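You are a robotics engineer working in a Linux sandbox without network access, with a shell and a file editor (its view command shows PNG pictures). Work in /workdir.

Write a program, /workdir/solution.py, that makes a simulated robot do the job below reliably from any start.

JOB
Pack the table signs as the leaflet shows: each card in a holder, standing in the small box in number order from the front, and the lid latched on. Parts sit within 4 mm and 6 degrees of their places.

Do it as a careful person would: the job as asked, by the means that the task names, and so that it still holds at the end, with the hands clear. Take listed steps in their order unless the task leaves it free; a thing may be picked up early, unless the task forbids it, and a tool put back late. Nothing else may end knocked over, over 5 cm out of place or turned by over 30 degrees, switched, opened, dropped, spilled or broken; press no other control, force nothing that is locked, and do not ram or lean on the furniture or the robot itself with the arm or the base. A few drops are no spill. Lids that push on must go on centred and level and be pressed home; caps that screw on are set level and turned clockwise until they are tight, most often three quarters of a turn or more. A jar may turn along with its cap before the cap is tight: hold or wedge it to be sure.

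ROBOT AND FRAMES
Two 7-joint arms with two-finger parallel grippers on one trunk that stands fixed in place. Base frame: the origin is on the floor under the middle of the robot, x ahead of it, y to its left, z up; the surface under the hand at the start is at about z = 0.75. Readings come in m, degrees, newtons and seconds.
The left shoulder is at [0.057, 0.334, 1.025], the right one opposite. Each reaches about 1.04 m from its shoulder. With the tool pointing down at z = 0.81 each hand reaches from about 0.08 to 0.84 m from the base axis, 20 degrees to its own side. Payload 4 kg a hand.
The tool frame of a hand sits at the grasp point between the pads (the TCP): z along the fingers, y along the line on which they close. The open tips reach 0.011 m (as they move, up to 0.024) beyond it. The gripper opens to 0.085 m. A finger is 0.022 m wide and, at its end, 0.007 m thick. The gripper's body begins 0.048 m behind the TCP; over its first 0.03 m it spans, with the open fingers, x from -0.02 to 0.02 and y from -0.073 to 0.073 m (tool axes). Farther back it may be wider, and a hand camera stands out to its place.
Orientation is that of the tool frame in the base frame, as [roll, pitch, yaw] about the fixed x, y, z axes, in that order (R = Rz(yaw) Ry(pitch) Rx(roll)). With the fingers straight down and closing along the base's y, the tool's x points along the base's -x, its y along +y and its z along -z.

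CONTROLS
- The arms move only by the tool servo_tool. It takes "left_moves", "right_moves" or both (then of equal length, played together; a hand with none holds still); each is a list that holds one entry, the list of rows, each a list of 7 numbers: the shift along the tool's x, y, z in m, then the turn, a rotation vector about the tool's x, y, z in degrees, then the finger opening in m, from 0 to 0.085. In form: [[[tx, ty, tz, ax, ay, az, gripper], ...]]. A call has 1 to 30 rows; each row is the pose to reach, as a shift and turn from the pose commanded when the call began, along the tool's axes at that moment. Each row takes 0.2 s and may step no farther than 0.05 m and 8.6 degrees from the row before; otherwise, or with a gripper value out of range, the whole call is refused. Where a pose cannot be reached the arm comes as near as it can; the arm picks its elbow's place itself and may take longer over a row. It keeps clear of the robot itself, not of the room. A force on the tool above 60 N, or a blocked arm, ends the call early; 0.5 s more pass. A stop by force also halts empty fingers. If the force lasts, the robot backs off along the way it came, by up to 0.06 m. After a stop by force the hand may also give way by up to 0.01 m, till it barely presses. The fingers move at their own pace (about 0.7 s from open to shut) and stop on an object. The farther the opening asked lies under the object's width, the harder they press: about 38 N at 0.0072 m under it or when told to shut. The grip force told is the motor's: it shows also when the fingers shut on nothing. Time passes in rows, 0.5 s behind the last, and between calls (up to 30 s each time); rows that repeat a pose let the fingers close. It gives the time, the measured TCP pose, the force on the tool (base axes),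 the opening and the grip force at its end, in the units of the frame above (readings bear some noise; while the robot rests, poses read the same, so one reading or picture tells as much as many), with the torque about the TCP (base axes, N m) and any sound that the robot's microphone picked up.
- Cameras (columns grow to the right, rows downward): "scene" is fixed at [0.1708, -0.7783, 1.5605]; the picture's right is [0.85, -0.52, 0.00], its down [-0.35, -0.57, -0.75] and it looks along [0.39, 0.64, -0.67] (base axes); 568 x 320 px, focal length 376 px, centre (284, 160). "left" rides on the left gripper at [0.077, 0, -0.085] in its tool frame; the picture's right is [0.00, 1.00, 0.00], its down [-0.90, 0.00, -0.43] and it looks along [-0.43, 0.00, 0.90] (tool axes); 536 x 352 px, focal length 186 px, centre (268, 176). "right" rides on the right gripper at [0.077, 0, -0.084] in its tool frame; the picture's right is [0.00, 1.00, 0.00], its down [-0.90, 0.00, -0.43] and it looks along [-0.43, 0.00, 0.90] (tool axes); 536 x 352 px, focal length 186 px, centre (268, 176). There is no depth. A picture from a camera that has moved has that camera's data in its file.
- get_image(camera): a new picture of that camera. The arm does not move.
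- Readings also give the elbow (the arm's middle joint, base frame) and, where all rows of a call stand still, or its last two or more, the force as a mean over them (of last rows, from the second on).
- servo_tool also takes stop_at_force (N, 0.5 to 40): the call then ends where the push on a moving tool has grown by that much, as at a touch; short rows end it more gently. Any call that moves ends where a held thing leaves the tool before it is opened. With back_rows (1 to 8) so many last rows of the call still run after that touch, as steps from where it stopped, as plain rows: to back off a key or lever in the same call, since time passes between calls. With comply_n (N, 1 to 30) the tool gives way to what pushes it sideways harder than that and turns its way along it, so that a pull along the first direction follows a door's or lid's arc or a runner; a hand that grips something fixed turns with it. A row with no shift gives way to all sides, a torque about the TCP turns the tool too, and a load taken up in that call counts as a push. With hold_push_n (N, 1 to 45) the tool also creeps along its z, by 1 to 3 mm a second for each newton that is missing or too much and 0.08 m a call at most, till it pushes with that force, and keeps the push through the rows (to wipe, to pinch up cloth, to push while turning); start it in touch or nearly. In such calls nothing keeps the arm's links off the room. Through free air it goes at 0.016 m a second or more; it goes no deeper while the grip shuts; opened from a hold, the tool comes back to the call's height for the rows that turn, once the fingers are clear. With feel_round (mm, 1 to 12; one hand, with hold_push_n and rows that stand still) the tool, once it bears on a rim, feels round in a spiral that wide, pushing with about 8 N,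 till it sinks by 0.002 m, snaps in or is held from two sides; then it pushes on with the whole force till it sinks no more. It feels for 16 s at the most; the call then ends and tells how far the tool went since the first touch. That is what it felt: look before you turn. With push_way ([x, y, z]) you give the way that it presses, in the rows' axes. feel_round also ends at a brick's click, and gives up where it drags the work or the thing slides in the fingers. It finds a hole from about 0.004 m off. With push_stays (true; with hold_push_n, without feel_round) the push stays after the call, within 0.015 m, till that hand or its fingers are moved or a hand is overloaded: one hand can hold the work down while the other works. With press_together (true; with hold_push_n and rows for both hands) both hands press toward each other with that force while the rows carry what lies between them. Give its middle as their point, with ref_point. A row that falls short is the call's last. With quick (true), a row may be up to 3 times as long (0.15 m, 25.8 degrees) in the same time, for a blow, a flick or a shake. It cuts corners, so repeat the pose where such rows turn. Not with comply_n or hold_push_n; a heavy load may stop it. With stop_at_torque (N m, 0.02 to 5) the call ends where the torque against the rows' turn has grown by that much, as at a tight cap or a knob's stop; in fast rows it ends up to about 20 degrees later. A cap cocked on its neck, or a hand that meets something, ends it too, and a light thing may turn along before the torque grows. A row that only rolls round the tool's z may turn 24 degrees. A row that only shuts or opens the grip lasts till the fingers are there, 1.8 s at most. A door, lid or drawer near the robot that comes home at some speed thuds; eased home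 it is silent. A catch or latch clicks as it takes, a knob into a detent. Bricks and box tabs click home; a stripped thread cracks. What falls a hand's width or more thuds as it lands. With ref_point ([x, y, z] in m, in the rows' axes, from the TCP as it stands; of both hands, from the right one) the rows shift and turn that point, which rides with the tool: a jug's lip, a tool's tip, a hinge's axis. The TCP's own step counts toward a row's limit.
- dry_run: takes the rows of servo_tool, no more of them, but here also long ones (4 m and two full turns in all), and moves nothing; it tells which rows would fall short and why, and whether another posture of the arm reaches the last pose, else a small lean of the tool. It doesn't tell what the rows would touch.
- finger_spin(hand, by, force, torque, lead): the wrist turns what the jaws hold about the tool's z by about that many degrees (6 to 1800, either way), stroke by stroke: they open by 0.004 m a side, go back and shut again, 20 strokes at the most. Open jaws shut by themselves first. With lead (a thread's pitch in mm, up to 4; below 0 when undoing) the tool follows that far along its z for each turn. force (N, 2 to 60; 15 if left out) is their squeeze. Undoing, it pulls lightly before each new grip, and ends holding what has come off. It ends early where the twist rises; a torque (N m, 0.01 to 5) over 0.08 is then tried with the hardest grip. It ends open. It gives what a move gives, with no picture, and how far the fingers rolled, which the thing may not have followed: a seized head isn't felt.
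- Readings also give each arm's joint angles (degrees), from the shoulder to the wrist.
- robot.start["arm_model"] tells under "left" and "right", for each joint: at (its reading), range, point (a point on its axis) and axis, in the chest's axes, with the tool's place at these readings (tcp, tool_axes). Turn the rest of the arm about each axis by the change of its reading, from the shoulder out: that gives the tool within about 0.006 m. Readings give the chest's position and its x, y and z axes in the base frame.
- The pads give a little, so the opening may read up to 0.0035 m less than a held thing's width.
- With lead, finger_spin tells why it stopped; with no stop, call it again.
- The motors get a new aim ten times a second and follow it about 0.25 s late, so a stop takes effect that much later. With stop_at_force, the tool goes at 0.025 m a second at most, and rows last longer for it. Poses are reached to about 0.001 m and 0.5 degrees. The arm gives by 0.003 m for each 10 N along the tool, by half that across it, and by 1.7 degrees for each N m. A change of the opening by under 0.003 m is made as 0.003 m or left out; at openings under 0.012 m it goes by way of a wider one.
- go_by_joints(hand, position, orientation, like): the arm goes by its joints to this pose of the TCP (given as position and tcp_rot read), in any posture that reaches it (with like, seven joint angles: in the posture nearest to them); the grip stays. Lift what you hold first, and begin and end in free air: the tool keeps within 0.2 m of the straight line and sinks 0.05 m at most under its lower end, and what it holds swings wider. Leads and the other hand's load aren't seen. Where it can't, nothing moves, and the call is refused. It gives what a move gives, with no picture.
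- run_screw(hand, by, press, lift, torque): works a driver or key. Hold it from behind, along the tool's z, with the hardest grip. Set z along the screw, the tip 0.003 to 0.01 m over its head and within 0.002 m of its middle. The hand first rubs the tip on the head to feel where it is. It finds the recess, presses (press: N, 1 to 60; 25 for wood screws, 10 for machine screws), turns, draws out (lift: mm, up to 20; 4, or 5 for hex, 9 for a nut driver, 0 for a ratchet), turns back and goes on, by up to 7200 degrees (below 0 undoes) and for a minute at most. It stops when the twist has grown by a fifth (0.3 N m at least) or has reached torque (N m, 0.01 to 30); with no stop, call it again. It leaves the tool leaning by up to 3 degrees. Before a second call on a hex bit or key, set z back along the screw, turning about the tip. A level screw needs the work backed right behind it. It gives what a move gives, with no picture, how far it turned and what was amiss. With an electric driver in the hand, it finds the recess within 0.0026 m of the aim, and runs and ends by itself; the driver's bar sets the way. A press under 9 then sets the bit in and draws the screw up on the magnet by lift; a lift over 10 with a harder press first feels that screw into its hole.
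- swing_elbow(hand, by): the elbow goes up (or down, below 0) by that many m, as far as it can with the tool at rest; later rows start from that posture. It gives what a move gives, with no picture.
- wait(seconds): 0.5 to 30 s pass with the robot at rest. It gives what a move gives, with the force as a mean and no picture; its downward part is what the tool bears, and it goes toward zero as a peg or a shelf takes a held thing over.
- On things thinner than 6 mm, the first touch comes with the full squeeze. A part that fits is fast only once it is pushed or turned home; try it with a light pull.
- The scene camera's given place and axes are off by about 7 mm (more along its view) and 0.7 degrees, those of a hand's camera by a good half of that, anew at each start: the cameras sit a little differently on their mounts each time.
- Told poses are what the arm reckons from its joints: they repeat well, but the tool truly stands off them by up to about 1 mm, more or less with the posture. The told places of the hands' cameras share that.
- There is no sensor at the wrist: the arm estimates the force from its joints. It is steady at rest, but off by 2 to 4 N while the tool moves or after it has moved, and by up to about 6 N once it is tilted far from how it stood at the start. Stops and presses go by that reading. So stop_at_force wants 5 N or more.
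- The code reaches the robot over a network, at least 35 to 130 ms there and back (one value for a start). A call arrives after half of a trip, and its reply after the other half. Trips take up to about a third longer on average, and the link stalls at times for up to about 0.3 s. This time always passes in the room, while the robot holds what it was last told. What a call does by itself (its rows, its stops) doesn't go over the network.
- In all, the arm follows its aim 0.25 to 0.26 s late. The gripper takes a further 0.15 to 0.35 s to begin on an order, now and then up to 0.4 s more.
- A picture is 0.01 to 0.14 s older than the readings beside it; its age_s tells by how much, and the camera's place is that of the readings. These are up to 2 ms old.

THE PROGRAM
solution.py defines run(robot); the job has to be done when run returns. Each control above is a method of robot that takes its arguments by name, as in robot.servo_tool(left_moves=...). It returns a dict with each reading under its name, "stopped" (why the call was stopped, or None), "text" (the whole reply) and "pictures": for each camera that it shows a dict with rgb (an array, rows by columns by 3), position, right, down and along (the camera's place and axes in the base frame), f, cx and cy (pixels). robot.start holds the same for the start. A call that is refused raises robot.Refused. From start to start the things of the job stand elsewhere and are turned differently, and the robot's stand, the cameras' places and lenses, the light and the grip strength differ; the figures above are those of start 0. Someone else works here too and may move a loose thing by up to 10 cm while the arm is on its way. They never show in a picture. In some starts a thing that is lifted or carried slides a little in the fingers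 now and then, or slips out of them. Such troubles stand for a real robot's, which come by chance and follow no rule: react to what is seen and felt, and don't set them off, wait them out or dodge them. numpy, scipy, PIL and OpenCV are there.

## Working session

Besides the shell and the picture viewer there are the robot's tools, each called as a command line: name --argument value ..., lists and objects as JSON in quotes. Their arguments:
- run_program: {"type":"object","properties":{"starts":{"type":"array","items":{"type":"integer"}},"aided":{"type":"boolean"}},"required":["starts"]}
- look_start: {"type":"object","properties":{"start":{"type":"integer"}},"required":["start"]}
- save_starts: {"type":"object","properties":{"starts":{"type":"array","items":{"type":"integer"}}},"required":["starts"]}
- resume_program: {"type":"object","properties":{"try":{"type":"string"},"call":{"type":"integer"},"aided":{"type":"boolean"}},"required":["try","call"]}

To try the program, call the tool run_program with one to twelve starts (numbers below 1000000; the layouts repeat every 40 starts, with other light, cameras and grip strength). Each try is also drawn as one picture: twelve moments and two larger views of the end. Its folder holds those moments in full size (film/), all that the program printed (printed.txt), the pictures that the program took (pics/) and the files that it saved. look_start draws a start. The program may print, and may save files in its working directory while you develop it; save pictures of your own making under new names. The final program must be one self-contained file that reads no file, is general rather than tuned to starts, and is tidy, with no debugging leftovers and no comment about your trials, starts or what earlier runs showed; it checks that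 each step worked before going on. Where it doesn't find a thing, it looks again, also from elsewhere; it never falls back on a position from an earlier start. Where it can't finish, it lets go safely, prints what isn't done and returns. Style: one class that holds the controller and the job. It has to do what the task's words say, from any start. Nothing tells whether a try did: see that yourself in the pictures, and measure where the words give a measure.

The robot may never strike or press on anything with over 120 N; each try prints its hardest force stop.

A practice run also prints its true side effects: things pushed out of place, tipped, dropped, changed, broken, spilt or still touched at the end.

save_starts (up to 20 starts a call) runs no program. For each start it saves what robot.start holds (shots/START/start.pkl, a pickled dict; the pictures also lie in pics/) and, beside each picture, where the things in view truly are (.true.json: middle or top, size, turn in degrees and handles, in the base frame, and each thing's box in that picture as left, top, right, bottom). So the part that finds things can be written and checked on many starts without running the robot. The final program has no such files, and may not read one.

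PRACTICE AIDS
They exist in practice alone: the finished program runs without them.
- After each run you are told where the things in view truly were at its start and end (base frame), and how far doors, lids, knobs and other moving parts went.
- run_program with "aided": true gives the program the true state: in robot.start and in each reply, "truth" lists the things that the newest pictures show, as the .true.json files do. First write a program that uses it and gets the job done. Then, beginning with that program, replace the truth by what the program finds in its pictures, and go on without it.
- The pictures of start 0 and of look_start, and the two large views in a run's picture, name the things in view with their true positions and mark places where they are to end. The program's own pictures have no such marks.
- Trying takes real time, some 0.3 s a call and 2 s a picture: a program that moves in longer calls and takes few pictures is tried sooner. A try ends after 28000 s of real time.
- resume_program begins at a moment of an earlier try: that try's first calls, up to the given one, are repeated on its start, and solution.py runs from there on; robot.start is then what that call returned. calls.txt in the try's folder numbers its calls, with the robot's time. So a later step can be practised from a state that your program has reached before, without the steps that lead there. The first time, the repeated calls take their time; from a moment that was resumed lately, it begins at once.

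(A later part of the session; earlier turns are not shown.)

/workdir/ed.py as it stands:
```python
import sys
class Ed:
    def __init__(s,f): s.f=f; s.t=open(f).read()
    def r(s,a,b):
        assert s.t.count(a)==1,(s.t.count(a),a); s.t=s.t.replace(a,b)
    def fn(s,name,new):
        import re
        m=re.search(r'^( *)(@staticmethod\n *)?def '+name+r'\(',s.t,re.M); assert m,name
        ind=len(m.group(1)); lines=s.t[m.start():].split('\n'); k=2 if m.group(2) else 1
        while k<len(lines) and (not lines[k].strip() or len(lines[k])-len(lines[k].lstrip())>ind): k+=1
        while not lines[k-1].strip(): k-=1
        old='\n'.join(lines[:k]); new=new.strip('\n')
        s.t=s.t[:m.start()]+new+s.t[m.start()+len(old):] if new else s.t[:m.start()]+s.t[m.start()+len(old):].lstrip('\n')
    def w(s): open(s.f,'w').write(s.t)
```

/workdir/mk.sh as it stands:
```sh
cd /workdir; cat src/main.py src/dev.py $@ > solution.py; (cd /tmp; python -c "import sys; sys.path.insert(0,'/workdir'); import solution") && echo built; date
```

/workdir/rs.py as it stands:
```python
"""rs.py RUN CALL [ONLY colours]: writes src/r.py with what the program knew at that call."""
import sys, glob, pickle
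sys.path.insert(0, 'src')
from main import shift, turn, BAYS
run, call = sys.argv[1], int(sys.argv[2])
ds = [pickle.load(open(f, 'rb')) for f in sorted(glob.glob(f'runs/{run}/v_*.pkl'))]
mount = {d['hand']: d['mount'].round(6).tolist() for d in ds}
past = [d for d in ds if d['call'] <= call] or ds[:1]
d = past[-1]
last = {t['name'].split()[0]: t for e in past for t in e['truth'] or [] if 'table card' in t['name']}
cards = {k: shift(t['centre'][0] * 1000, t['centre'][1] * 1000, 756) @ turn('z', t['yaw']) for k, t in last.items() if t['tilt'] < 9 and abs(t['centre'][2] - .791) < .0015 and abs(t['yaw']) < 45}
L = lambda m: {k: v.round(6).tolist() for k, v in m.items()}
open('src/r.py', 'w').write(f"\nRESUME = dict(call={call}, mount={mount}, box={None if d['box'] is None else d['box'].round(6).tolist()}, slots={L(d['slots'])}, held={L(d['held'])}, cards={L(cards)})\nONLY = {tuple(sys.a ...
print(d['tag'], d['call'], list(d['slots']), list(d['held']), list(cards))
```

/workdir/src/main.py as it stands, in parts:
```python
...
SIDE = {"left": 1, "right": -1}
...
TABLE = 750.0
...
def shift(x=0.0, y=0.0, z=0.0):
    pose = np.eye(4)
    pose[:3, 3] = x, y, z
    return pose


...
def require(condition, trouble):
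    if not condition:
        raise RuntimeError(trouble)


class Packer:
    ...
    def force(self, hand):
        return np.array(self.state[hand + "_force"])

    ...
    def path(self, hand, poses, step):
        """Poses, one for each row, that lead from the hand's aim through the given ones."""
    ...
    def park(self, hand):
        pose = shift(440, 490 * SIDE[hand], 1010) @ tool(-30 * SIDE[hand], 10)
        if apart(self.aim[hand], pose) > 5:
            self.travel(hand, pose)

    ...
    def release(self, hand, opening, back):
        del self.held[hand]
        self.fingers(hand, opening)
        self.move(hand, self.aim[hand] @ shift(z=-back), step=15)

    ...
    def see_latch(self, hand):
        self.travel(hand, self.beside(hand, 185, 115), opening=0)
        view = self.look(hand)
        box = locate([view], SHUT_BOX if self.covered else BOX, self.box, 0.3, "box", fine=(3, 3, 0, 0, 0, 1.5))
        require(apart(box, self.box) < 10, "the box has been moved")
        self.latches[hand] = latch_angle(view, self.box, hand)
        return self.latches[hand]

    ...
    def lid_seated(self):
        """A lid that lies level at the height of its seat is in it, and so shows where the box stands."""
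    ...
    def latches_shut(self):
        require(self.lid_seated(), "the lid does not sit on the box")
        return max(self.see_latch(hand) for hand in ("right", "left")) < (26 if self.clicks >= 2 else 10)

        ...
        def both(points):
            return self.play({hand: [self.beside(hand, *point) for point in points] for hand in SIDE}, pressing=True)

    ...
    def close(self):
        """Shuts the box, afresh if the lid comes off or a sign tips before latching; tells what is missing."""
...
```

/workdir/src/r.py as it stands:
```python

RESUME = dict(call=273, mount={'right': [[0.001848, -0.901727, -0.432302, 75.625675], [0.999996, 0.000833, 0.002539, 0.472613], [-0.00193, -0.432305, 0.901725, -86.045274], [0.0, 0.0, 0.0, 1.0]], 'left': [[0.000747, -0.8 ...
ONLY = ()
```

```bash
cd /workdir; cat > /tmp/e1.py <<'EOF'
import sys; sys.path.insert(0,'/workdir')
from ed import Ed
e=Ed('/workdir/src/main.py')
e.r('''        self.clicks = 0
        self.attempt = 0''','''        self.clicks = 0  # heard since the lid was put on
        self.pressed = False  # whether both latches have since then clicked or borne a hard push
        self.attempt = 0''')
e.r('''        self.release("right", 40, 45)
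''','''        self.release("right", 40, 45)
        self.clicks, self.pressed = 0, False
''')
e.fn('latches_shut','''    def latches_shut(self):
        """A latch that only rests on its catch looks much like a shut one, so the pictures alone do not do."""
        require(self.lid_seated(), "the lid does not sit on the box")
        return max(self.see_latch(hand) for hand in ("right", "left")) < 26 and self.pressed
''')
e.r('''        self.clicks = 0
        under =''','''        under =''')
e.r('''        for stroke in strokes:
            if not both(stroke) or self.clicks >= 2 or max(norm(self.force(hand) - rest[hand]) for hand in SIDE) > 46:
                break
''','''        for stroke in strokes:
            through = both(stroke)
            self.pressed = self.clicks >= 2 or min(norm(self.force(hand) - rest[hand]) for hand in SIDE) > 47
            if self.pressed or not through:
                break
''')
e.w()
EOF
python /tmp/e1.py; sed -n '/    def shut_latches/,/# The job/p' src/main.py; python rs.py 109_start171 339; cat > src/x28.py <<'EOF'
class X(Dev):
    def run(self):
        self.latches = {"left": 8, "right": 6}; self.covered = True; self.clicks = 1; self.lid = shift(690, -400, TABLE)
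        print(self.close())
        for hand in SIDE: self.park(hand)
EOF
sh mk.sh src/r.py src/x28.py; head -3 runs/109_start171/calls.txt
```

```text
    def shut_latches(self):
        """Swings both latches over the lid in one stroke and presses them home; the hands balance each other."""
        def both(points):
            return self.play({hand: [self.beside(hand, *point) for point in points] for hand in SIDE}, pressing=True)

        for hand in SIDE:
            if self.latches[hand] >= 100:
                self.raise_latch(hand)
        rest = {hand: self.force(hand) for hand in SIDE}
        under = [(170, 90), (155, 72), (140, 60), (130, 54), (130, 54)]
        swing = [self.under_latch(angle, 29.5) for angle in range(105, 40, -10)] + [(121, 89), (116, 92.5)]
        strokes = [under + swing + [(y, 94) for y in range(113, 102, -2)]]
        strokes += [[(y + 2, 94), (y, 94)] for y in range(99, 74, -4)]
        for stroke in strokes:
            through = both(stroke)
            self.pressed = self.clicks >= 2 or min(norm(self.force(hand) - rest[hand]) for hand in SIDE) > 47
            if self.pressed or not through:
                break
        self.play({hand: [shift(*self.box[:2, 1] * SIDE[hand] * back) @ self.aim[hand] for back in range(4, 49, 4)]
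                   for hand in SIDE}, pressing=True)

    # The job
see_latch 339 ['blue', 'red', 'yellow', 'green'] [] []
built
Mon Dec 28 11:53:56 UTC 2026
1 2.8 s go_by_joints
2 5.4 s go_by_joints
3 8.1 s go_by_joints
```

```bash
cd /workdir; sed -i 's/for y in range(99, 74, -4)\]/for y in range(99, 66, -4)]/' src/main.py; sh mk.sh src/r.py src/x28.py
```

```text
built
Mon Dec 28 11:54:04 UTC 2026
```

resume_program --try "109_start171" --call 339 --aided true

```text
start 171: the program ran to its end; ended at 692 s after 40 calls; force stops 2, the hardest at 60 N; side effects: none; picture: runs/110_start171/film.png
truly, at the start (base frame, m): small clear box middle [0.671, -0.1, 0.797], turned -82.0 degrees; lid with the black handle middle [0.686, -0.395, 0.769], turned 18.0 degrees; acrylic sign holder middle [0.543, 0.168, 0.781], turned -93.0 degrees; red table card middle [0.657, 0.337, 0.791], turned 6.0 degrees; acrylic sign holder middle [0.641, 0.119, 0.781], turned -102.0 degrees; yellow table card middle [0.663, 0.278, 0.791], turned 6.0 degrees; acrylic sign holder middle [0.715, 0.162, 0.781], turned -87.0 degrees; green table card middle [0.654, 0.367, 0.791], turned 6.0 degrees; acrylic sign holder middle [0.899, 0.064, 0.781], turned -61.0 degrees; blue table card middle [0.66, 0.304, 0.791], turned 6.0 degrees; left latch of the small box middle [0.655, 0.012, 0.81], turned to 158.0 degrees (shut 0.0, open 158.0); right latch of the small box middle [0.687, -0.212, 0.81], turned to 158.0 degrees (shut 0.0, open 158.0); card rack middle [0.659, 0.32, 0.76], turned 6.0 degrees; marker pack middle [0.615, 0.435, 0.759], turned -3.0 degrees
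truly, at the end (base frame, m): small clear box middle [0.684, -0.101, 0.797], turned -84.0 degrees; lid with the black handle middle [0.683, -0.101, 0.85], turned 97.0 degrees; acrylic sign holder middle [0.664, -0.105, 0.785], turned -83.0 degrees; red table card middle [0.623, -0.109, 0.793], turned -83.0 degrees; acrylic sign holder middle [0.745, -0.096, 0.785], turned -84.0 degrees; yellow table card middle [0.663, -0.104, 0.793], turned -83.0 degrees; acrylic sign holder middle [0.623, -0.109, 0.785], turned -83.0 degrees; green table card middle [0.705, -0.1, 0.793], turned -84.0 degrees; acrylic sign holder middle [0.704, -0.1, 0.785], turned -84.0 degrees; blue table card middle [0.745, -0.096, 0.793], turned -84.0 degrees; brown kit box left front ear middle [0.567, 0.591, 0.751], turned to -0.0 degrees (shut 90.0, open 0.0); marker pack middle [0.615, 0.435, 0.759], turned -3.0 degrees; brown kit box inner wall middle [0.69, 0.531, 0.751], turned to -0.0 degrees (shut 90.0, open 0.0); brown kit box left side middle [0.567, 0.713, 0.751], turned to 0.0 degrees (shut 90.0, open 0.0); brown kit box wall top middle [0.69, 0.56, 0.751], turned to -0.0 degrees (shut 90.0, open 0.0); brown kit box front wall middle [0.69, 0.59, 0.751], turned to -0.0 degrees (shut 90.0, open 0.0)
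truly, parts that move: left latch of the small box turns from 0 (shut) to 158 (open) degrees: 158 at the start, -0 to 158 on the way, -0 at the end; right latch of the small box turns from 0 (shut) to 158 (open) degrees: 158 at the start, -0 to 158 on the way, 0 at the end; brown kit box left front ear turns from 90 (shut) to 0 (open) degrees: -0 at the start, -0 to -0 on the way, -0 at the end; brown kit box inner wall turns from 90 (shut) to 0 (open) degrees: -0 at the start, -0 to -0 on the way, -0 at the end; brown kit box left side turns from 90 (shut) to 0 (open) degrees: 0 at the start, 0 to 0 on the way, 0 at the end; brown kit box wall top turns from 90 (shut) to 0 (open) degrees: -0 at the start, -0 to -0 on the way, -0 at the end; brown kit box front wall turns from 90 (shut) to 0 (open) degrees: -0 at the start, -0 to -0 on the way, -0 at the end
  (call 339, picture 0)
None
t 692.3 calls 379 pictures 12
```

```bash
cd /workdir; sed -n 752,893p src/main.py; for r in 175:54 177:34 178:75; do d=runs/108_start${r%:*}; echo $d; grep -B5 -A3 "call ${r#*:} " $d/log.txt | cut -c1-170; done
```

```text
    def bay(self, colour):
        return self.box @ shift(BAYS[colour], 0, 4) @ turn("z", 90)

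    def bay_entry(self, colour):
        """How a holder is held in its bay: in the outer bays it leans inward, so the hand clears the rim."""
        lean = -10 * np.sign(BAYS[colour]) * (abs(BAYS[colour]) > 41)
        return self.bay(colour) @ shift(z=18 * np.sin(np.radians(abs(lean)))) @ turn("x", lean)

    def reaches_bay(self, hand, colour, grip):
        entry = self.bay_entry(colour) @ grip
        return hand == "right" and grip[2, 2] < -0.9 and reaches(hand, entry, shift(z=100) @ entry)

    @staticmethod
    def holder_way(holder, grip, roll):
        """The tool round a holder's top, and the holder tipped by roll on its foot's edge to meet that tool."""
        top, edge = shift(z=62), shift(y=-18 * np.sign(roll))
        around = holder @ top @ turn("x", roll) @ shift(y=-roll / 5) @ inv(top) @ grip
        return around, holder @ edge @ turn("x", roll) @ inv(edge)

    def plan_holder(self, holder, colour):
        """The hand, the holder's frame for it, the grip and the roll that take a holder with least ado."""
        blocks, plans = self.obstacles(), []
        for hand, roll, lean, along in product(SIDE, range(0, 37, 6), (0, 9, 18, 25), (0, -25, 25)):
            outward = holder[:2, 3] - (60, 330 * SIDE[hand])
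            heading = np.degrees(np.arctan2(outward[1], outward[0])) - 25 * SIDE[hand]
            thing = facing(holder, np.clip(heading, -60, 60))
            roll *= np.sign(thing[:2, 1] @ outward)
            grip = pinch(41, lean, along)
            around, tipped = self.holder_way(thing, grip, roll)
            if reaches(hand, around, shift(z=15) @ tipped @ grip):
                room = clearance(gripper_balls(36), blocks, around, tipped @ grip)
                cost = abs(roll) + 0.1 * lean + 0.25 * abs(along) + max(0, 12 - room)
                if room > 3:
                    plans.append((cost + 20 * (not self.reaches_bay(hand, colour, grip)), hand, thing, grip, roll))
        return plans and min(plans, key=first)[1:]

    def take_holder(self, colour):
        """Takes the handiest holder: first one that leans on something, last one that lies flat."""
        holders = sorted(self.holders, key=lambda holder: (
            not self.leans(holder), holder[2, 2] < 0.5, apart(holder, self.lane())))
        for holder in holders:
            self.holders = [other for other in holders if other is not holder]
            plan = holder[2, 2] > 0.999 and self.plan_holder(holder, colour)
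            if plan:
                return self.lift_holder(*plan)
            grips, width, model = self.holder_grips(holder)
            for plan in self.plan_rescue(holder, grips, width):
                if self.free_spot(*plan[:2]) is not None:
                    aside = np.clip((self.lane() - holder)[1, 3], -35, 35) * (apart(holder, self.box) > 140)
                    self.rescue(holder, plan, width, model, aside)
                    return self.put_aside(plan[0])
        raise RuntimeError("no holder is to be seen that a hand can get at")

    @staticmethod
    def holder_grips(holder):
        """Grips with their costs, the width and the model: by the top if it leans, by the foot if it is on its side."""
        top, foot = [], []
        for end, lean, along in product((0, 180), range(0, 46, 15), range(-60, 61, 15)):
            cost, end = lean + abs(along) / 10, turn("z", end)
            top += [(cost, end @ pinch(43, lean, along)), (cost + 10, end @ pinch(50, lean, along))]
            foot += [(cost, shift(0, 7, 2.5) @ turn("x", -90) @ end @ pinch(lean / 6, lean, along))]
        return (foot, 5, HOLDER_SIDE) if holder[2, 1] > holder[2, 2] else (top, 7.2, HOLDER_OUTLINE)

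    def lift_holder(self, hand, guess, grip, roll):
        self.park(OTHER[hand])
        self.travel(hand, self.holder_way(guess, grip, roll)[0] @ shift(z=-70))
        holder = locate([self.look(hand)], HOLDER, guess, 0.4, "holder", fine=(3, 3, 0, 0, 0, 1.5))
        require(apart(holder, guess) < 12, "the holder has been moved")
        around, tipped = self.holder_way(holder, grip, roll)
        self.fingers(hand, 30 + abs(roll) / 4)
        self.approach(hand, around @ shift(z=-35), around)
        again, quality = refine([self.look(hand)], HOLDER, holder, (25, 6, 0, 0, 0, 3))
        require(quality > 0.4 and apart(again, holder) < 4, "the holder has been moved")
        if roll:
            self.move(hand, tipped @ grip, step=6)
        self.grasp(hand, tipped, 7.2)
        self.carry(hand, shift(z=15) @ tipped)
        self.glide(hand)

    def glide(self, hand):
        """Carries the held holder just over the table, away from its edge and toward a free spot."""
        held, blocks = self.held[hand], self.obstacles()
        place = self.free_spot(hand, inv(held), retake=hand == "left")

        def free(pose):
            return min(clearance(HOLDER_BALLS, blocks, pose @ held), clearance(gripper_balls(8), blocks, pose)) > 4

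        way = place is not None and list(takewhile(free, self.path(hand, [shift(z=18) @ place @ inv(held)], 15)))
        if way:
            self.move(hand, way[-1], step=30)

    def put_aside(self, hand):
        """Stands the held holder on the table, from where it can be taken anew."""
        place = self.free_spot(hand, inv(self.held[hand]))
        require(place is not None, "there is no room to put the holder down")
        if apart(self.carried(hand), place) > 40:
            self.travel(hand, shift(z=30) @ place @ inv(self.held[hand]))
        require(self.set_down(hand, place) < 28, "something lies where the holder was to stand")
        self.move(hand, shift(z=2) @ self.aim[hand])
        self.release(hand, self.gap(hand) + 8, 40)

    def enter_bay(self, hand, colour):
        """Lowers the held holder into its bay; False if this grip won't do for that."""
        grip = inv(self.held[hand])
        if not self.reaches_bay(hand, colour, grip):
            return False
        self.travel(hand, shift(z=120) @ self.bay_entry(colour) @ grip)
        view = self.look(hand)
        self.find_box([view])
        _, in_place = refine([view], HOLDER, self.carried(hand), (1.5, 0.5, 1.5, 0, 1, 0))
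        if in_place < 0.33 or not self.reaches_bay(hand, colour, grip):
            return False
        entry = self.bay_entry(colour)
        self.carry(hand, shift(z=115) @ entry)
        return self.seat(hand, entry)

    def fill_bay(self, colour):
        if not self.held and self.missing():
            self.survey()
        if not self.held:
            self.take_holder(colour)
        for hand in list(self.held):
            self.park(OTHER[hand])
            if self.enter_bay(hand, colour):
                self.release(hand, 16, 25)
            else:
                self.put_aside(hand)

    def check_bays(self):
        views = self.inspect("right")
        self.find_box(views)
        for colour in BAYS:
            holder, quality = refine(views, HOLDER, self.bay(colour), (4, 4, 0, 0, 0, 2.5))
            if quality > 0.27:
                along = offset(holder, self.bay(colour))[0]
                self.slots[colour] = inv(self.box) @ holder @ shift(-along if abs(along) > 2.8 else 0)

    def bay_filled(self, colour):
        self.check_bays()
        return colour in self.slots

runs/108_start175
 12 lift_holder   HOLDER    pale   q 0.73 step [-0.1  0.   0.   0.   0.   0. ] err [-1.1 -0.9  0. ] yaw 0.5 tilt 0
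 13 lift_holder   HOLDER    pale   q 0.78 step [ 0.7  0.1  0.   0.   0.  -0. ] err [-0.4 -0.8  0. ] yaw 0.5 tilt 0
    shut right 7.2 call 47
 14 enter_bay     BOX       pale   q 0.60 step [-0.3 -0.   0.7  0.   0.  -0.1] err [-0.3 -0.4 -0.3] yaw 0.6 tilt 0
 14 enter_bay     HOLDER    pale   q 0.52 step [-1.3 -0.3 -1.5  0.   0.9 -0. ] err [-1.1 -0.6  3.8] yaw 0.5 tilt 10
    call 54 t 94.8 set_down [] stopped in row 23 (right hand): the force on the tool changed by as much as was asked
    set down [-0.2  1.2 10.5 -0.1  0.1  0.2]
    call 60 t 119.8 set_down [] stopped in row 7 (right hand): the force on the tool changed by as much as was asked;
    set down [ 0.8  0.2 10.2 -0.  -0.1  0.1]
runs/108_start177
  7 lift_holder   HOLDER    pale   q 0.81 step [-0. -0.  0.  0.  0.  0.] err [-1.3 -0.3  0. ] yaw 0.0 tilt 0
  8 lift_holder   HOLDER    pale   q 0.80 step [ 0.2  0.2  0.   0.   0.  -0.1] err [-1.1 -0.1  0. ] yaw -0.0 tilt 0
    shut right 7.1 call 27
  9 enter_bay     BOX       pale   q 0.68 step [-0.3 -1.4 -1.   0.   0.   0.2] err [-1.1 -1.3 -1. ] yaw -0.1 tilt 0
  9 enter_bay     HOLDER    pale   q 0.58 step [ 0.5 -0.1 -0.2 -0.   1.  -0. ] err [-0.3  0.5 -0.5] yaw 0.1 tilt 10
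    call 34 t 66.7 set_down [] stopped in row 24 (right hand): the force on the tool changed by as much as was asked
    set down [ 0.3 -1.9  7.6 -0.1 -0.1 -0.1]
    call 40 t 92.0 set_down [] stopped in row 7 (right hand): the force on the tool changed by as much as was asked;
    set down [ 0.5 -0.2  5.9 -0.  -0.1 -0.2]
runs/108_start178
 17 lift_holder   HOLDER    pale   q 0.73 step [ 0.  0.  0.  0.  0. -0.] err [-0.6  0.9  0. ] yaw -0.4 tilt 0
 18 lift_holder   HOLDER    pale   q 0.68 step [-0.1 -0.1  0.   0.   0.   0.2] err [-0.7  0.8  0. ] yaw -0.2 tilt 0
    shut right 7.3 call 68
 19 enter_bay     BOX       pale   q 0.79 step [-0.  -0.1  0.4  0.   0.   0. ] err [-0.6 -0.8  0.4] yaw 0.0 tilt 0
 19 enter_bay     HOLDER    pale   q 0.42 step [ 1.1 -0.5 -1.5 -0.   0.3  0. ] err [-1.2 -0.9 15. ] yaw -0.1 tilt 2
    call 75 t 121.1 set_down [] stopped in row 21 (right hand): the force on the tool changed by as much as was asked
    set down [-0.  -0.3 16.5  0.   0.1 -0.1]
    call 81 t 145.9 set_down [] stopped in row 5 (right hand): the force on the tool changed by as much as was asked;
    set down [ 0.2 -1.2 15.8 -0.2 -0.1 -0.1]
```

```bash
cd /workdir; cp src/main.py src/main_v3g.py; sh mk.sh
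```

```text
built
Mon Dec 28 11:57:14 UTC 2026
```

run_program --starts '[180,181,182,183,184,185,186,187,188,189,190,191]' --aided true

```text
start 180: the program ran to its end; ended at 638 s after 361 calls; force stops 0; side effects: none; picture: runs/111_start180/film.png
truly, at the start (base frame, m): small clear box middle [0.668, -0.177, 0.797], turned -89.0 degrees; lid with the black handle middle [0.654, -0.496, 0.769], turned -128.0 degrees; acrylic sign holder middle [0.551, 0.102, 0.781], turned 115.0 degrees; red table card middle [0.746, 0.23, 0.791], turned -7.0 degrees; acrylic sign holder middle [0.646, 0.052, 0.781], turned -95.0 degrees; yellow table card middle [0.738, 0.17, 0.791], turned -7.0 degrees; acrylic sign holder middle [0.721, 0.033, 0.781], turned -98.0 degrees; green table card middle [0.75, 0.259, 0.791], turned -7.0 degrees; acrylic sign holder middle [0.916, -0.062, 0.781], turned -86.0 degrees; blue table card middle [0.742, 0.196, 0.791], turned -7.0 degrees; right latch of the small box middle [0.669, -0.291, 0.81], turned to 158.0 degrees (shut 0.0, open 158.0); left latch of the small box middle [0.666, -0.064, 0.81], turned to 158.0 degrees (shut 0.0, open 158.0); marker pack middle [0.615, 0.335, 0.759], turned -3.0 degrees
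truly, at the end (base frame, m): small clear box middle [0.669, -0.177, 0.797], turned -90.0 degrees; lid with the black handle middle [0.669, -0.179, 0.85], turned -89.0 degrees; acrylic sign holder middle [0.649, -0.177, 0.785], turned 90.0 degrees; red table card middle [0.609, -0.177, 0.793], turned -90.0 degrees; acrylic sign holder middle [0.73, -0.177, 0.785], turned -90.0 degrees; yellow table card middle [0.649, -0.178, 0.793], turned -90.0 degrees; acrylic sign holder middle [0.608, -0.177, 0.785], turned -90.0 degrees; green table card middle [0.69, -0.176, 0.793], turned -90.0 degrees; acrylic sign holder middle [0.69, -0.176, 0.785], turned -90.0 degrees; blue table card middle [0.73, -0.178, 0.793], turned -90.0 degrees; brown kit box left side middle [0.567, 0.613, 0.751], turned to 0.0 degrees (shut 90.0, open 0.0); right latch of the small box middle [0.67, -0.284, 0.84], turned to 0.0 degrees (shut 0.0, open 158.0); brown kit box front wall middle [0.69, 0.49, 0.751], turned to -0.0 degrees (shut 90.0, open 0.0); brown kit box inner wall middle [0.69, 0.431, 0.751], turned to -0.0 degrees (shut 90.0, open 0.0); brown kit box left back ear middle [0.567, 0.736, 0.751], turned to 0.0 degrees (shut 90.0, open 0.0); brown kit box middle [0.69, 0.613, 0.751], turned 0.0 degrees
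truly, parts that move: right latch of the small box turns from 0 (shut) to 158 (open) degrees: 158 at the start, -0 to 158 on the way, 0 at the end; left latch of the small box turns from 0 (shut) to 158 (open) degrees: 158 at the start, -0 to 158 on the way, -0 at the end; brown kit box inner wall turns from 90 (shut) to 0 (open) degrees: -0 at the start, -0 to -0 on the way, -0 at the end; brown kit box left front ear turns from 90 (shut) to 0 (open) degrees: -0 at the start, -0 to -0 on the way, -0 at the end; brown kit box wall top turns from 90 (shut) to 0 (open) degrees: -0 at the start, -0 to -0 on the way, -0 at the end; brown kit box front wall turns from 90 (shut) to 0 (open) degrees: -0 at the start, -0 to -0 on the way, -0 at the end; brown kit box left side turns from 90 (shut) to 0 (open) degrees: 0 at the start, 0 to 0 on the way, 0 at the end; brown kit box left back ear turns from 90 (shut) to 0 (open) degrees: 0 at the start, 0 to 0 on the way, 0 at the end
  (call 8, picture 0)
  high touch put_aside 13.1 call 94
  (call 102, picture 26)
  high touch seat 26.2 call 128
  high touch put_aside 19.3 call 131
  (call 139, picture 37)
The signs are packed and latched in.
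t 638.4 calls 361 pictures 101

start 181: the program ran to its end; ended at 598 s after 314 calls; force stops 0; side effects: none; picture: runs/111_start181/film.png
truly, at the start (base frame, m): small clear box middle [0.66, -0.203, 0.797], turned -97.0 degrees; lid with the black handle middle [0.651, -0.478, 0.769], turned -9.0 degrees; acrylic sign holder middle [0.546, 0.025, 0.781], turned -86.0 degrees; red table card middle [0.756, 0.229, 0.791], turned -22.0 degrees; acrylic sign holder middle [0.622, 0.032, 0.781], turned 99.0 degrees; yellow table card middle [0.734, 0.174, 0.791], turned -22.0 degrees; acrylic sign holder middle [0.713, 0.032, 0.781], turned -100.0 degrees; green table card middle [0.767, 0.257, 0.791], turned -22.0 degrees; acrylic sign holder middle [0.833, 0.032, 0.781], turned -70.0 degrees; blue table card middle [0.743, 0.198, 0.791], turned -22.0 degrees; right latch of the small box middle [0.646, -0.316, 0.81], turned to 158.0 degrees (shut 0.0, open 158.0); left latch of the small box middle [0.674, -0.09, 0.81], turned to 158.0 degrees (shut 0.0, open 158.0); brown kit box left side middle [0.567, 0.613, 0.751], turned to 0.0 degrees (shut 90.0, open 0.0); brown kit box left front ear middle [0.567, 0.491, 0.751], turned to -0.0 degrees (shut 90.0, open 0.0); brown kit box left back ear middle [0.567, 0.736, 0.751], turned to 0.0 degrees (shut 90.0, open 0.0)
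truly, at the end (base frame, m): small clear box middle [0.662, -0.204, 0.797], turned -97.0 degrees; lid with the black handle middle [0.662, -0.203, 0.85], turned 83.0 degrees; acrylic sign holder middle [0.642, -0.201, 0.785], turned -97.0 degrees; red table card middle [0.6, -0.196, 0.793], turned -97.0 degrees; acrylic sign holder middle [0.723, -0.212, 0.785], turned 82.0 degrees; yellow table card middle [0.642, -0.2, 0.793], turned -97.0 degrees; acrylic sign holder middle [0.6, -0.196, 0.785], turned -97.0 degrees; green table card middle [0.683, -0.206, 0.793], turned -97.0 degrees; acrylic sign holder middle [0.683, -0.207, 0.785], turned -97.0 degrees; blue table card middle [0.723, -0.211, 0.793], turned -98.0 degrees; brown kit box left front ear middle [0.567, 0.491, 0.751], turned to -0.0 degrees (shut 90.0, open 0.0); brown kit box left side middle [0.567, 0.613, 0.751], turned to 0.0 degrees (shut 90.0, open 0.0); right latch of the small box middle [0.648, -0.31, 0.84], turned to 0.0 degrees (shut 0.0, open 158.0); marker pack middle [0.615, 0.335, 0.759], turned -3.0 degrees; brown kit box front wall middle [0.69, 0.49, 0.751], turned to -0.0 degrees (shut 90.0, open 0.0); brown kit box wall top middle [0.69, 0.46, 0.751], turned to -0.0 degrees (shut 90.0, open 0.0)
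truly, parts that move: right latch of the small box turns from 0 (shut) to 158 (open) degrees: 158 at the start, -0 to 158 on the way, 0 at the end; left latch of the small box turns from 0 (shut) to 158 (open) degrees: 158 at the start, -0 to 158 on the way, -0 at the end; brown kit box left side turns from 90 (shut) to 0 (open) degrees: 0 at the start, 0 to 0 on the way, 0 at the end; brown kit box left front ear turns from 90 (shut) to 0 (open) degrees: -0 at the start, -0 to -0 on the way, -0 at the end; brown kit box left back ear turns from 90 (shut) to 0 (open) degrees: 0 at the start, 0 to 0 on the way, 0 at the end; brown kit box wall top turns from 90 (shut) to 0 (open) degrees: -0 at the start, -0 to -0 on the way, -0 at the end; brown kit box inner wall turns from 90 (shut) to 0 (open) degrees: -0 at the start, -0 to -0 on the way, -0 at the end; brown kit box front wall turns from 90 (shut) to 0 (open) degrees: -0 at the start, -0 to -0 on the way, -0 at the end
  (call 8, picture 0)
  askew 0.29 [63, 482, 36] 68 true [([42, 442, 42], 3)] call 102 picture 26
Trouble: no hand can get at the fallen card.
  (call 102, picture 26)
  askew 0.29 [37, 423, 48] 46 true [([42, 442, 42], 3)] call 115 picture 32
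The signs are packed and latched in.
t 598.0 calls 314 pictures 86

start 182: the program ran to its end; ended at 539 s after 305 calls; force stops 1, the hardest at 60 N; side effects: none; picture: runs/111_start182/film.png
truly, at the start (base frame, m): small clear box middle [0.699, -0.247, 0.797], turned -91.0 degrees; lid with the black handle middle [0.662, -0.536, 0.769], turned 20.0 degrees; acrylic sign holder middle [0.551, 0.027, 0.781], turned -98.0 degrees; red table card middle [0.727, 0.172, 0.791], turned -20.0 degrees; acrylic sign holder middle [0.651, -0.04, 0.781], turned 94.0 degrees; yellow table card middle [0.707, 0.116, 0.791], turned -20.0 degrees; acrylic sign holder middle [0.728, -0.038, 0.781], turned 90.0 degrees; green table card middle [0.737, 0.2, 0.791], turned -20.0 degrees; acrylic sign holder middle [0.884, -0.118, 0.781], turned -95.0 degrees; blue table card middle [0.716, 0.14, 0.791], turned -20.0 degrees; brown kit box left side middle [0.567, 0.563, 0.751], turned to 0.0 degrees (shut 90.0, open 0.0); brown kit box left back ear middle [0.567, 0.686, 0.751], turned to 0.0 degrees (shut 90.0, open 0.0); brown kit box left front ear middle [0.567, 0.441, 0.751], turned to -0.0 degrees (shut 90.0, open 0.0); right latch of the small box middle [0.696, -0.361, 0.81], turned to 158.0 degrees (shut 0.0, open 158.0); brown kit box middle [0.69, 0.563, 0.751], turned 0.0 degrees; brown kit box left lid wing middle [0.577, 0.808, 0.751], turned to 0.0 degrees (shut 90.0, open 0.0)
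truly, at the end (base frame, m): small clear box middle [0.707, -0.249, 0.797], turned -93.0 degrees; lid with the black handle middle [0.706, -0.25, 0.85], turned 87.0 degrees; acrylic sign holder middle [0.687, -0.247, 0.785], turned -93.0 degrees; red table card middle [0.646, -0.246, 0.793], turned -94.0 degrees; acrylic sign holder middle [0.768, -0.252, 0.785], turned 87.0 degrees; yellow table card middle [0.687, -0.247, 0.793], turned -93.0 degrees; acrylic sign holder middle [0.646, -0.245, 0.785], turned 87.0 degrees; green table card middle [0.727, -0.249, 0.793], turned -93.0 degrees; acrylic sign holder middle [0.727, -0.249, 0.785], turned -93.0 degrees; blue table card middle [0.768, -0.251, 0.793], turned -93.0 degrees; brown kit box left front ear middle [0.567, 0.441, 0.751], turned to -0.0 degrees (shut 90.0, open 0.0); brown kit box left side middle [0.567, 0.563, 0.751], turned to 0.0 degrees (shut 90.0, open 0.0); right latch of the small box middle [0.701, -0.356, 0.84], turned to 0.0 degrees (shut 0.0, open 158.0); brown kit box left back ear middle [0.567, 0.686, 0.751], turned to 0.0 degrees (shut 90.0, open 0.0); brown kit box front wall middle [0.69, 0.44, 0.751], turned to -0.0 degrees (shut 90.0, open 0.0); brown kit box middle [0.69, 0.563, 0.751], turned 0.0 degrees
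truly, parts that move: brown kit box left side turns from 90 (shut) to 0 (open) degrees: 0 at the start, 0 to 0 on the way, 0 at the end; brown kit box left back ear turns from 90 (shut) to 0 (open) degrees: 0 at the start, 0 to 0 on the way, 0 at the end; brown kit box left front ear turns from 90 (shut) to 0 (open) degrees: -0 at the start, -0 to -0 on the way, -0 at the end; right latch of the small box turns from 0 (shut) to 158 (open) degrees: 158 at the start, -0 to 158 on the way, 0 at the end; brown kit box left lid wing turns from 90 (shut) to 0 (open) degrees: 0 at the start, 0 to 0 on the way, 0 at the end; brown kit box front wall turns from 90 (shut) to 0 (open) degrees: -0 at the start, -0 to -0 on the way, -0 at the end; brown kit box wall top turns from 90 (shut) to 0 (open) degrees: -0 at the start, -0 to -0 on the way, -0 at the end; brown kit box inner wall turns from 90 (shut) to 0 (open) degrees: -0 at the start, -0 to -0 on the way, -0 at the end
  (call 8, picture 0)
  MISS park left [-1.8  0.6  2.9 -0.2  0.1 -0.2] [ 440.  490. 1010.   -0.  -10.  -30.] [-76.  25. -66.  99.  18.  64.  36.] call 292
The signs are packed and latched in.
t 538.8 calls 305 pictures 80

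start 183: the program ran to its end; ended at 563 s after 310 calls; force stops 0; side effects: none; picture: runs/111_start183/film.png
truly, at the start (base frame, m): small clear box middle [0.568, -0.044, 0.797], turned -89.0 degrees; lid with the black handle middle [0.594, -0.287, 0.769], turned -94.0 degrees; acrylic sign holder middle [0.473, 0.172, 0.781], turned -87.0 degrees; red table card middle [0.634, 0.391, 0.791], turned 8.0 degrees; acrylic sign holder middle [0.549, 0.173, 0.781], turned -91.0 degrees; yellow table card middle [0.643, 0.331, 0.791], turned 8.0 degrees; acrylic sign holder middle [0.612, 0.197, 0.781], turned -90.0 degrees; green table card middle [0.63, 0.42, 0.791], turned 8.0 degrees; acrylic sign holder middle [0.702, 0.194, 0.781], turned -59.0 degrees; blue table card middle [0.639, 0.357, 0.791], turned 8.0 degrees; left latch of the small box middle [0.566, 0.07, 0.81], turned to 158.0 degrees (shut 0.0, open 158.0); right latch of the small box middle [0.569, -0.157, 0.81], turned to 158.0 degrees (shut 0.0, open 158.0); marker pack middle [0.515, 0.485, 0.759], turned -3.0 degrees
truly, at the end (base frame, m): small clear box middle [0.568, -0.044, 0.797], turned -90.0 degrees; lid with the black handle middle [0.568, -0.043, 0.85], turned -89.0 degrees; acrylic sign holder middle [0.548, -0.043, 0.785], turned -89.0 degrees; red table card middle [0.507, -0.044, 0.793], turned -89.0 degrees; acrylic sign holder middle [0.63, -0.044, 0.785], turned -90.0 degrees; yellow table card middle [0.548, -0.044, 0.793], turned -89.0 degrees; acrylic sign holder middle [0.507, -0.044, 0.785], turned -89.0 degrees; green table card middle [0.589, -0.043, 0.793], turned -90.0 degrees; acrylic sign holder middle [0.589, -0.042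, 0.785], turned -90.0 degrees; blue table card middle [0.63, -0.044, 0.793], turned -90.0 degrees; marker pack middle [0.515, 0.485, 0.759], turned -3.0 degrees; brown kit box left front ear middle [0.467, 0.641, 0.751], turned to -0.0 degrees (shut 90.0, open 0.0); brown kit box inner wall middle [0.59, 0.581, 0.751], turned to -0.0 degrees (shut 90.0, open 0.0); brown kit box wall top middle [0.59, 0.61, 0.751], turned to -0.0 degrees (shut 90.0, open 0.0); brown kit box front wall middle [0.59, 0.64, 0.751], turned to -0.0 degrees (shut 90.0, open 0.0); red timer middle [0.665, 0.485, 0.759], turned -95.0 degrees
truly, parts that move: left latch of the small box turns from 0 (shut) to 158 (open) degrees: 158 at the start, -0 to 158 on the way, 0 at the end; right latch of the small box turns from 0 (shut) to 158 (open) degrees: 158 at the start, -0 to 158 on the way, -0 at the end; brown kit box inner wall turns from 90 (shut) to 0 (open) degrees: -0 at the start, -0 to -0 on the way, -0 at the end; brown kit box left front ear turns from 90 (shut) to 0 (open) degrees: -0 at the start, -0 to -0 on the way, -0 at the end; brown kit box wall top turns from 90 (shut) to 0 (open) degrees: -0 at the start, -0 to -0 on the way, -0 at the end; brown kit box front wall turns from 90 (shut) to 0 (open) degrees: -0 at the start, -0 to -0 on the way, -0 at the end; brown kit box right front ear turns from 90 (shut) to 0 (open) degrees: -0 at the start, -0 to -0 on the way, -0 at the end
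  (call 8, picture 0)
  (call 100, picture 25)
The green card met the edge of its holder.
The signs are packed and latched in.
t 562.6 calls 310 pictures 89

start 184: the program ran to its end; ended at 501 s after 293 calls; force stops 0; side effects: none; picture: runs/111_start184/film.png
truly, at the start (base frame, m): small clear box middle [0.662, -0.168, 0.797], turned -88.0 degrees; lid with the black handle middle [0.674, -0.471, 0.769], turned 37.0 degrees; acrylic sign holder middle [0.557, 0.044, 0.781], turned -74.0 degrees; red table card middle [0.681, 0.223, 0.791], turned -11.0 degrees; acrylic sign holder middle [0.645, 0.044, 0.781], turned -81.0 degrees; yellow table card middle [0.67, 0.164, 0.791], turned -11.0 degrees; acrylic sign holder middle [0.727, 0.045, 0.781], turned -87.0 degrees; green table card middle [0.687, 0.253, 0.791], turned -11.0 degrees; acrylic sign holder middle [0.812, 0.036, 0.781], turned -85.0 degrees; blue table card middle [0.675, 0.19, 0.791], turned -11.0 degrees; right latch of the small box middle [0.666, -0.281, 0.81], turned to 158.0 degrees (shut 0.0, open 158.0); left latch of the small box middle [0.658, -0.054, 0.81], turned to 158.0 degrees (shut 0.0, open 158.0); card rack middle [0.678, 0.206, 0.76], turned -11.0 degrees; marker pack middle [0.615, 0.335, 0.759], turned -3.0 degrees
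truly, at the end (base frame, m): small clear box middle [0.664, -0.168, 0.797], turned -88.0 degrees; lid with the black handle middle [0.664, -0.168, 0.85], turned 91.0 degrees; acrylic sign holder middle [0.644, -0.169, 0.785], turned -88.0 degrees; red table card middle [0.602, -0.169, 0.793], turned -89.0 degrees; acrylic sign holder middle [0.725, -0.166, 0.785], turned -89.0 degrees; yellow table card middle [0.644, -0.168, 0.793], turned -88.0 degrees; acrylic sign holder middle [0.602, -0.169, 0.785], turned -89.0 degrees; green table card middle [0.684, -0.166, 0.793], turned -89.0 degrees; acrylic sign holder middle [0.685, -0.167, 0.785], turned -89.0 degrees; blue table card middle [0.725, -0.166, 0.793], turned -89.0 degrees; brown kit box left front ear middle [0.567, 0.491, 0.751], turned to -0.0 degrees (shut 90.0, open 0.0); brown kit box left side middle [0.567, 0.613, 0.751], turned to 0.0 degrees (shut 90.0, open 0.0); marker pack middle [0.615, 0.335, 0.759], turned -3.0 degrees; right latch of the small box middle [0.666, -0.275, 0.84], turned to 0.0 degrees (shut 0.0, open 158.0); brown kit box front wall middle [0.69, 0.49, 0.751], turned to -0.0 degrees (shut 90.0, open 0.0); brown kit box wall top middle [0.69, 0.46, 0.751], turned to -0.0 degrees (shut 90.0, open 0.0)
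truly, parts that move: right latch of the small box turns from 0 (shut) to 158 (open) degrees: 158 at the start, -0 to 158 on the way, 0 at the end; left latch of the small box turns from 0 (shut) to 158 (open) degrees: 158 at the start, -0 to 158 on the way, 0 at the end; brown kit box left front ear turns from 90 (shut) to 0 (open) degrees: -0 at the start, -0 to -0 on the way, -0 at the end; brown kit box inner wall turns from 90 (shut) to 0 (open) degrees: -0 at the start, -0 to -0 on the way, -0 at the end; brown kit box wall top turns from 90 (shut) to 0 (open) degrees: -0 at the start, -0 to -0 on the way, -0 at the end; brown kit box left side turns from 90 (shut) to 0 (open) degrees: 0 at the start, 0 to 0 on the way, 0 at the end; brown kit box front wall turns from 90 (shut) to 0 (open) degrees: -0 at the start, -0 to -0 on the way, -0 at the end
  (call 9, picture 0)
Trouble: the holder has been moved.
  (call 87, picture 23)
The signs are packed and latched in.
t 500.6 calls 293 pictures 84

start 185: the program ran to its end; ended at 522 s after 302 calls; force stops 0; side effects: none; picture: runs/111_start185/film.png
truly, at the start (base frame, m): small clear box middle [0.599, -0.182, 0.797], turned -78.0 degrees; lid with the black handle middle [0.615, -0.458, 0.769], turned -105.0 degrees; acrylic sign holder middle [0.516, 0.044, 0.781], turned -86.0 degrees; red table card middle [0.559, 0.223, 0.791], turned 0.0 degrees; acrylic sign holder middle [0.596, 0.048, 0.781], turned -92.0 degrees; yellow table card middle [0.559, 0.163, 0.791], turned 0.0 degrees; acrylic sign holder middle [0.676, 0.059, 0.781], turned -90.0 degrees; green table card middle [0.559, 0.253, 0.791], turned 0.0 degrees; acrylic sign holder middle [0.791, -0.02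, 0.781], turned -82.0 degrees; blue table card middle [0.559, 0.189, 0.791], turned 0.0 degrees; left latch of the small box middle [0.576, -0.071, 0.81], turned to 158.0 degrees (shut 0.0, open 158.0); right latch of the small box middle [0.622, -0.293, 0.81], turned to 158.0 degrees (shut 0.0, open 158.0); card rack middle [0.559, 0.206, 0.76], turned 0.0 degrees; marker pack middle [0.565, 0.335, 0.759], turned -3.0 degrees
truly, at the end (base frame, m): small clear box middle [0.6, -0.183, 0.797], turned -79.0 degrees; lid with the black handle middle [0.599, -0.182, 0.85], turned -79.0 degrees; acrylic sign holder middle [0.58, -0.186, 0.785], turned -80.0 degrees; red table card middle [0.539, -0.194, 0.793], turned -79.0 degrees; acrylic sign holder middle [0.66, -0.171, 0.785], turned -79.0 degrees; yellow table card middle [0.58, -0.185, 0.793], turned -80.0 degrees; acrylic sign holder middle [0.539, -0.194, 0.785], turned -79.0 degrees; green table card middle [0.62, -0.179, 0.793], turned -79.0 degrees; acrylic sign holder middle [0.62, -0.178, 0.785], turned -79.0 degrees; blue table card middle [0.66, -0.171, 0.793], turned -79.0 degrees; brown kit box left front ear middle [0.517, 0.491, 0.751], turned to -0.0 degrees (shut 90.0, open 0.0); brown kit box left side middle [0.517, 0.613, 0.751], turned to 0.0 degrees (shut 90.0, open 0.0); marker pack middle [0.565, 0.335, 0.759], turned -3.0 degrees; right latch of the small box middle [0.62, -0.288, 0.84], turned to -0.0 degrees (shut 0.0, open 158.0); brown kit box front wall middle [0.64, 0.49, 0.751], turned to -0.0 degrees (shut 90.0, open 0.0); brown kit box inner wall middle [0.64, 0.431, 0.751], turned to -0.0 degrees (shut 90.0, open 0.0)
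truly, parts that move: left latch of the small box turns from 0 (shut) to 158 (open) degrees: 158 at the start, -0 to 158 on the way, -0 at the end; right latch of the small box turns from 0 (shut) to 158 (open) degrees: 158 at the start, -0 to 158 on the way, -0 at the end; brown kit box inner wall turns from 90 (shut) to 0 (open) degrees: -0 at the start, -0 to -0 on the way, -0 at the end; brown kit box wall top turns from 90 (shut) to 0 (open) degrees: -0 at the start, -0 to -0 on the way, -0 at the end; brown kit box left front ear turns from 90 (shut) to 0 (open) degrees: -0 at the start, -0 to -0 on the way, -0 at the end; brown kit box left side turns from 90 (shut) to 0 (open) degrees: 0 at the start, 0 to 0 on the way, 0 at the end; brown kit box front wall turns from 90 (shut) to 0 (open) degrees: -0 at the start, -0 to -0 on the way, -0 at the end
  (call 8, picture 0)
Trouble: the left hand lost what it held.
  (call 158, picture 42)
  askew 0.32 [49, 442, 43] 5 true [([48, 438, 41], 5)] call 172 picture 48
The signs are packed and latched in.
t 521.6 calls 302 pictures 86

start 186: the program ran to its end; ended at 458 s after 276 calls; force stops 0; side effects: none; picture: runs/111_start186/film.png
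truly, at the start (base frame, m): small clear box middle [0.595, -0.185, 0.797], turned -94.0 degrees; lid with the black handle middle [0.619, -0.502, 0.769], turned 76.0 degrees; acrylic sign holder middle [0.516, 0.04, 0.781], turned -91.0 degrees; red table card middle [0.671, 0.238, 0.791], turned -9.0 degrees; acrylic sign holder middle [0.588, 0.055, 0.781], turned -105.0 degrees; yellow table card middle [0.661, 0.179, 0.791], turned -9.0 degrees; acrylic sign holder middle [0.678, 0.043, 0.781], turned -86.0 degrees; green table card middle [0.675, 0.268, 0.791], turned -9.0 degrees; acrylic sign holder middle [0.842, -0.056, 0.781], turned -62.0 degrees; blue table card middle [0.665, 0.205, 0.791], turned -9.0 degrees; right latch of the small box middle [0.587, -0.299, 0.81], turned to 158.0 degrees (shut 0.0, open 158.0); left latch of the small box middle [0.604, -0.072, 0.81], turned to 158.0 degrees (shut 0.0, open 158.0); table sign leaflet middle [0.841, -0.39, 0.895], turned -88.0 degrees; marker pack middle [0.565, 0.335, 0.759], turned -3.0 degrees
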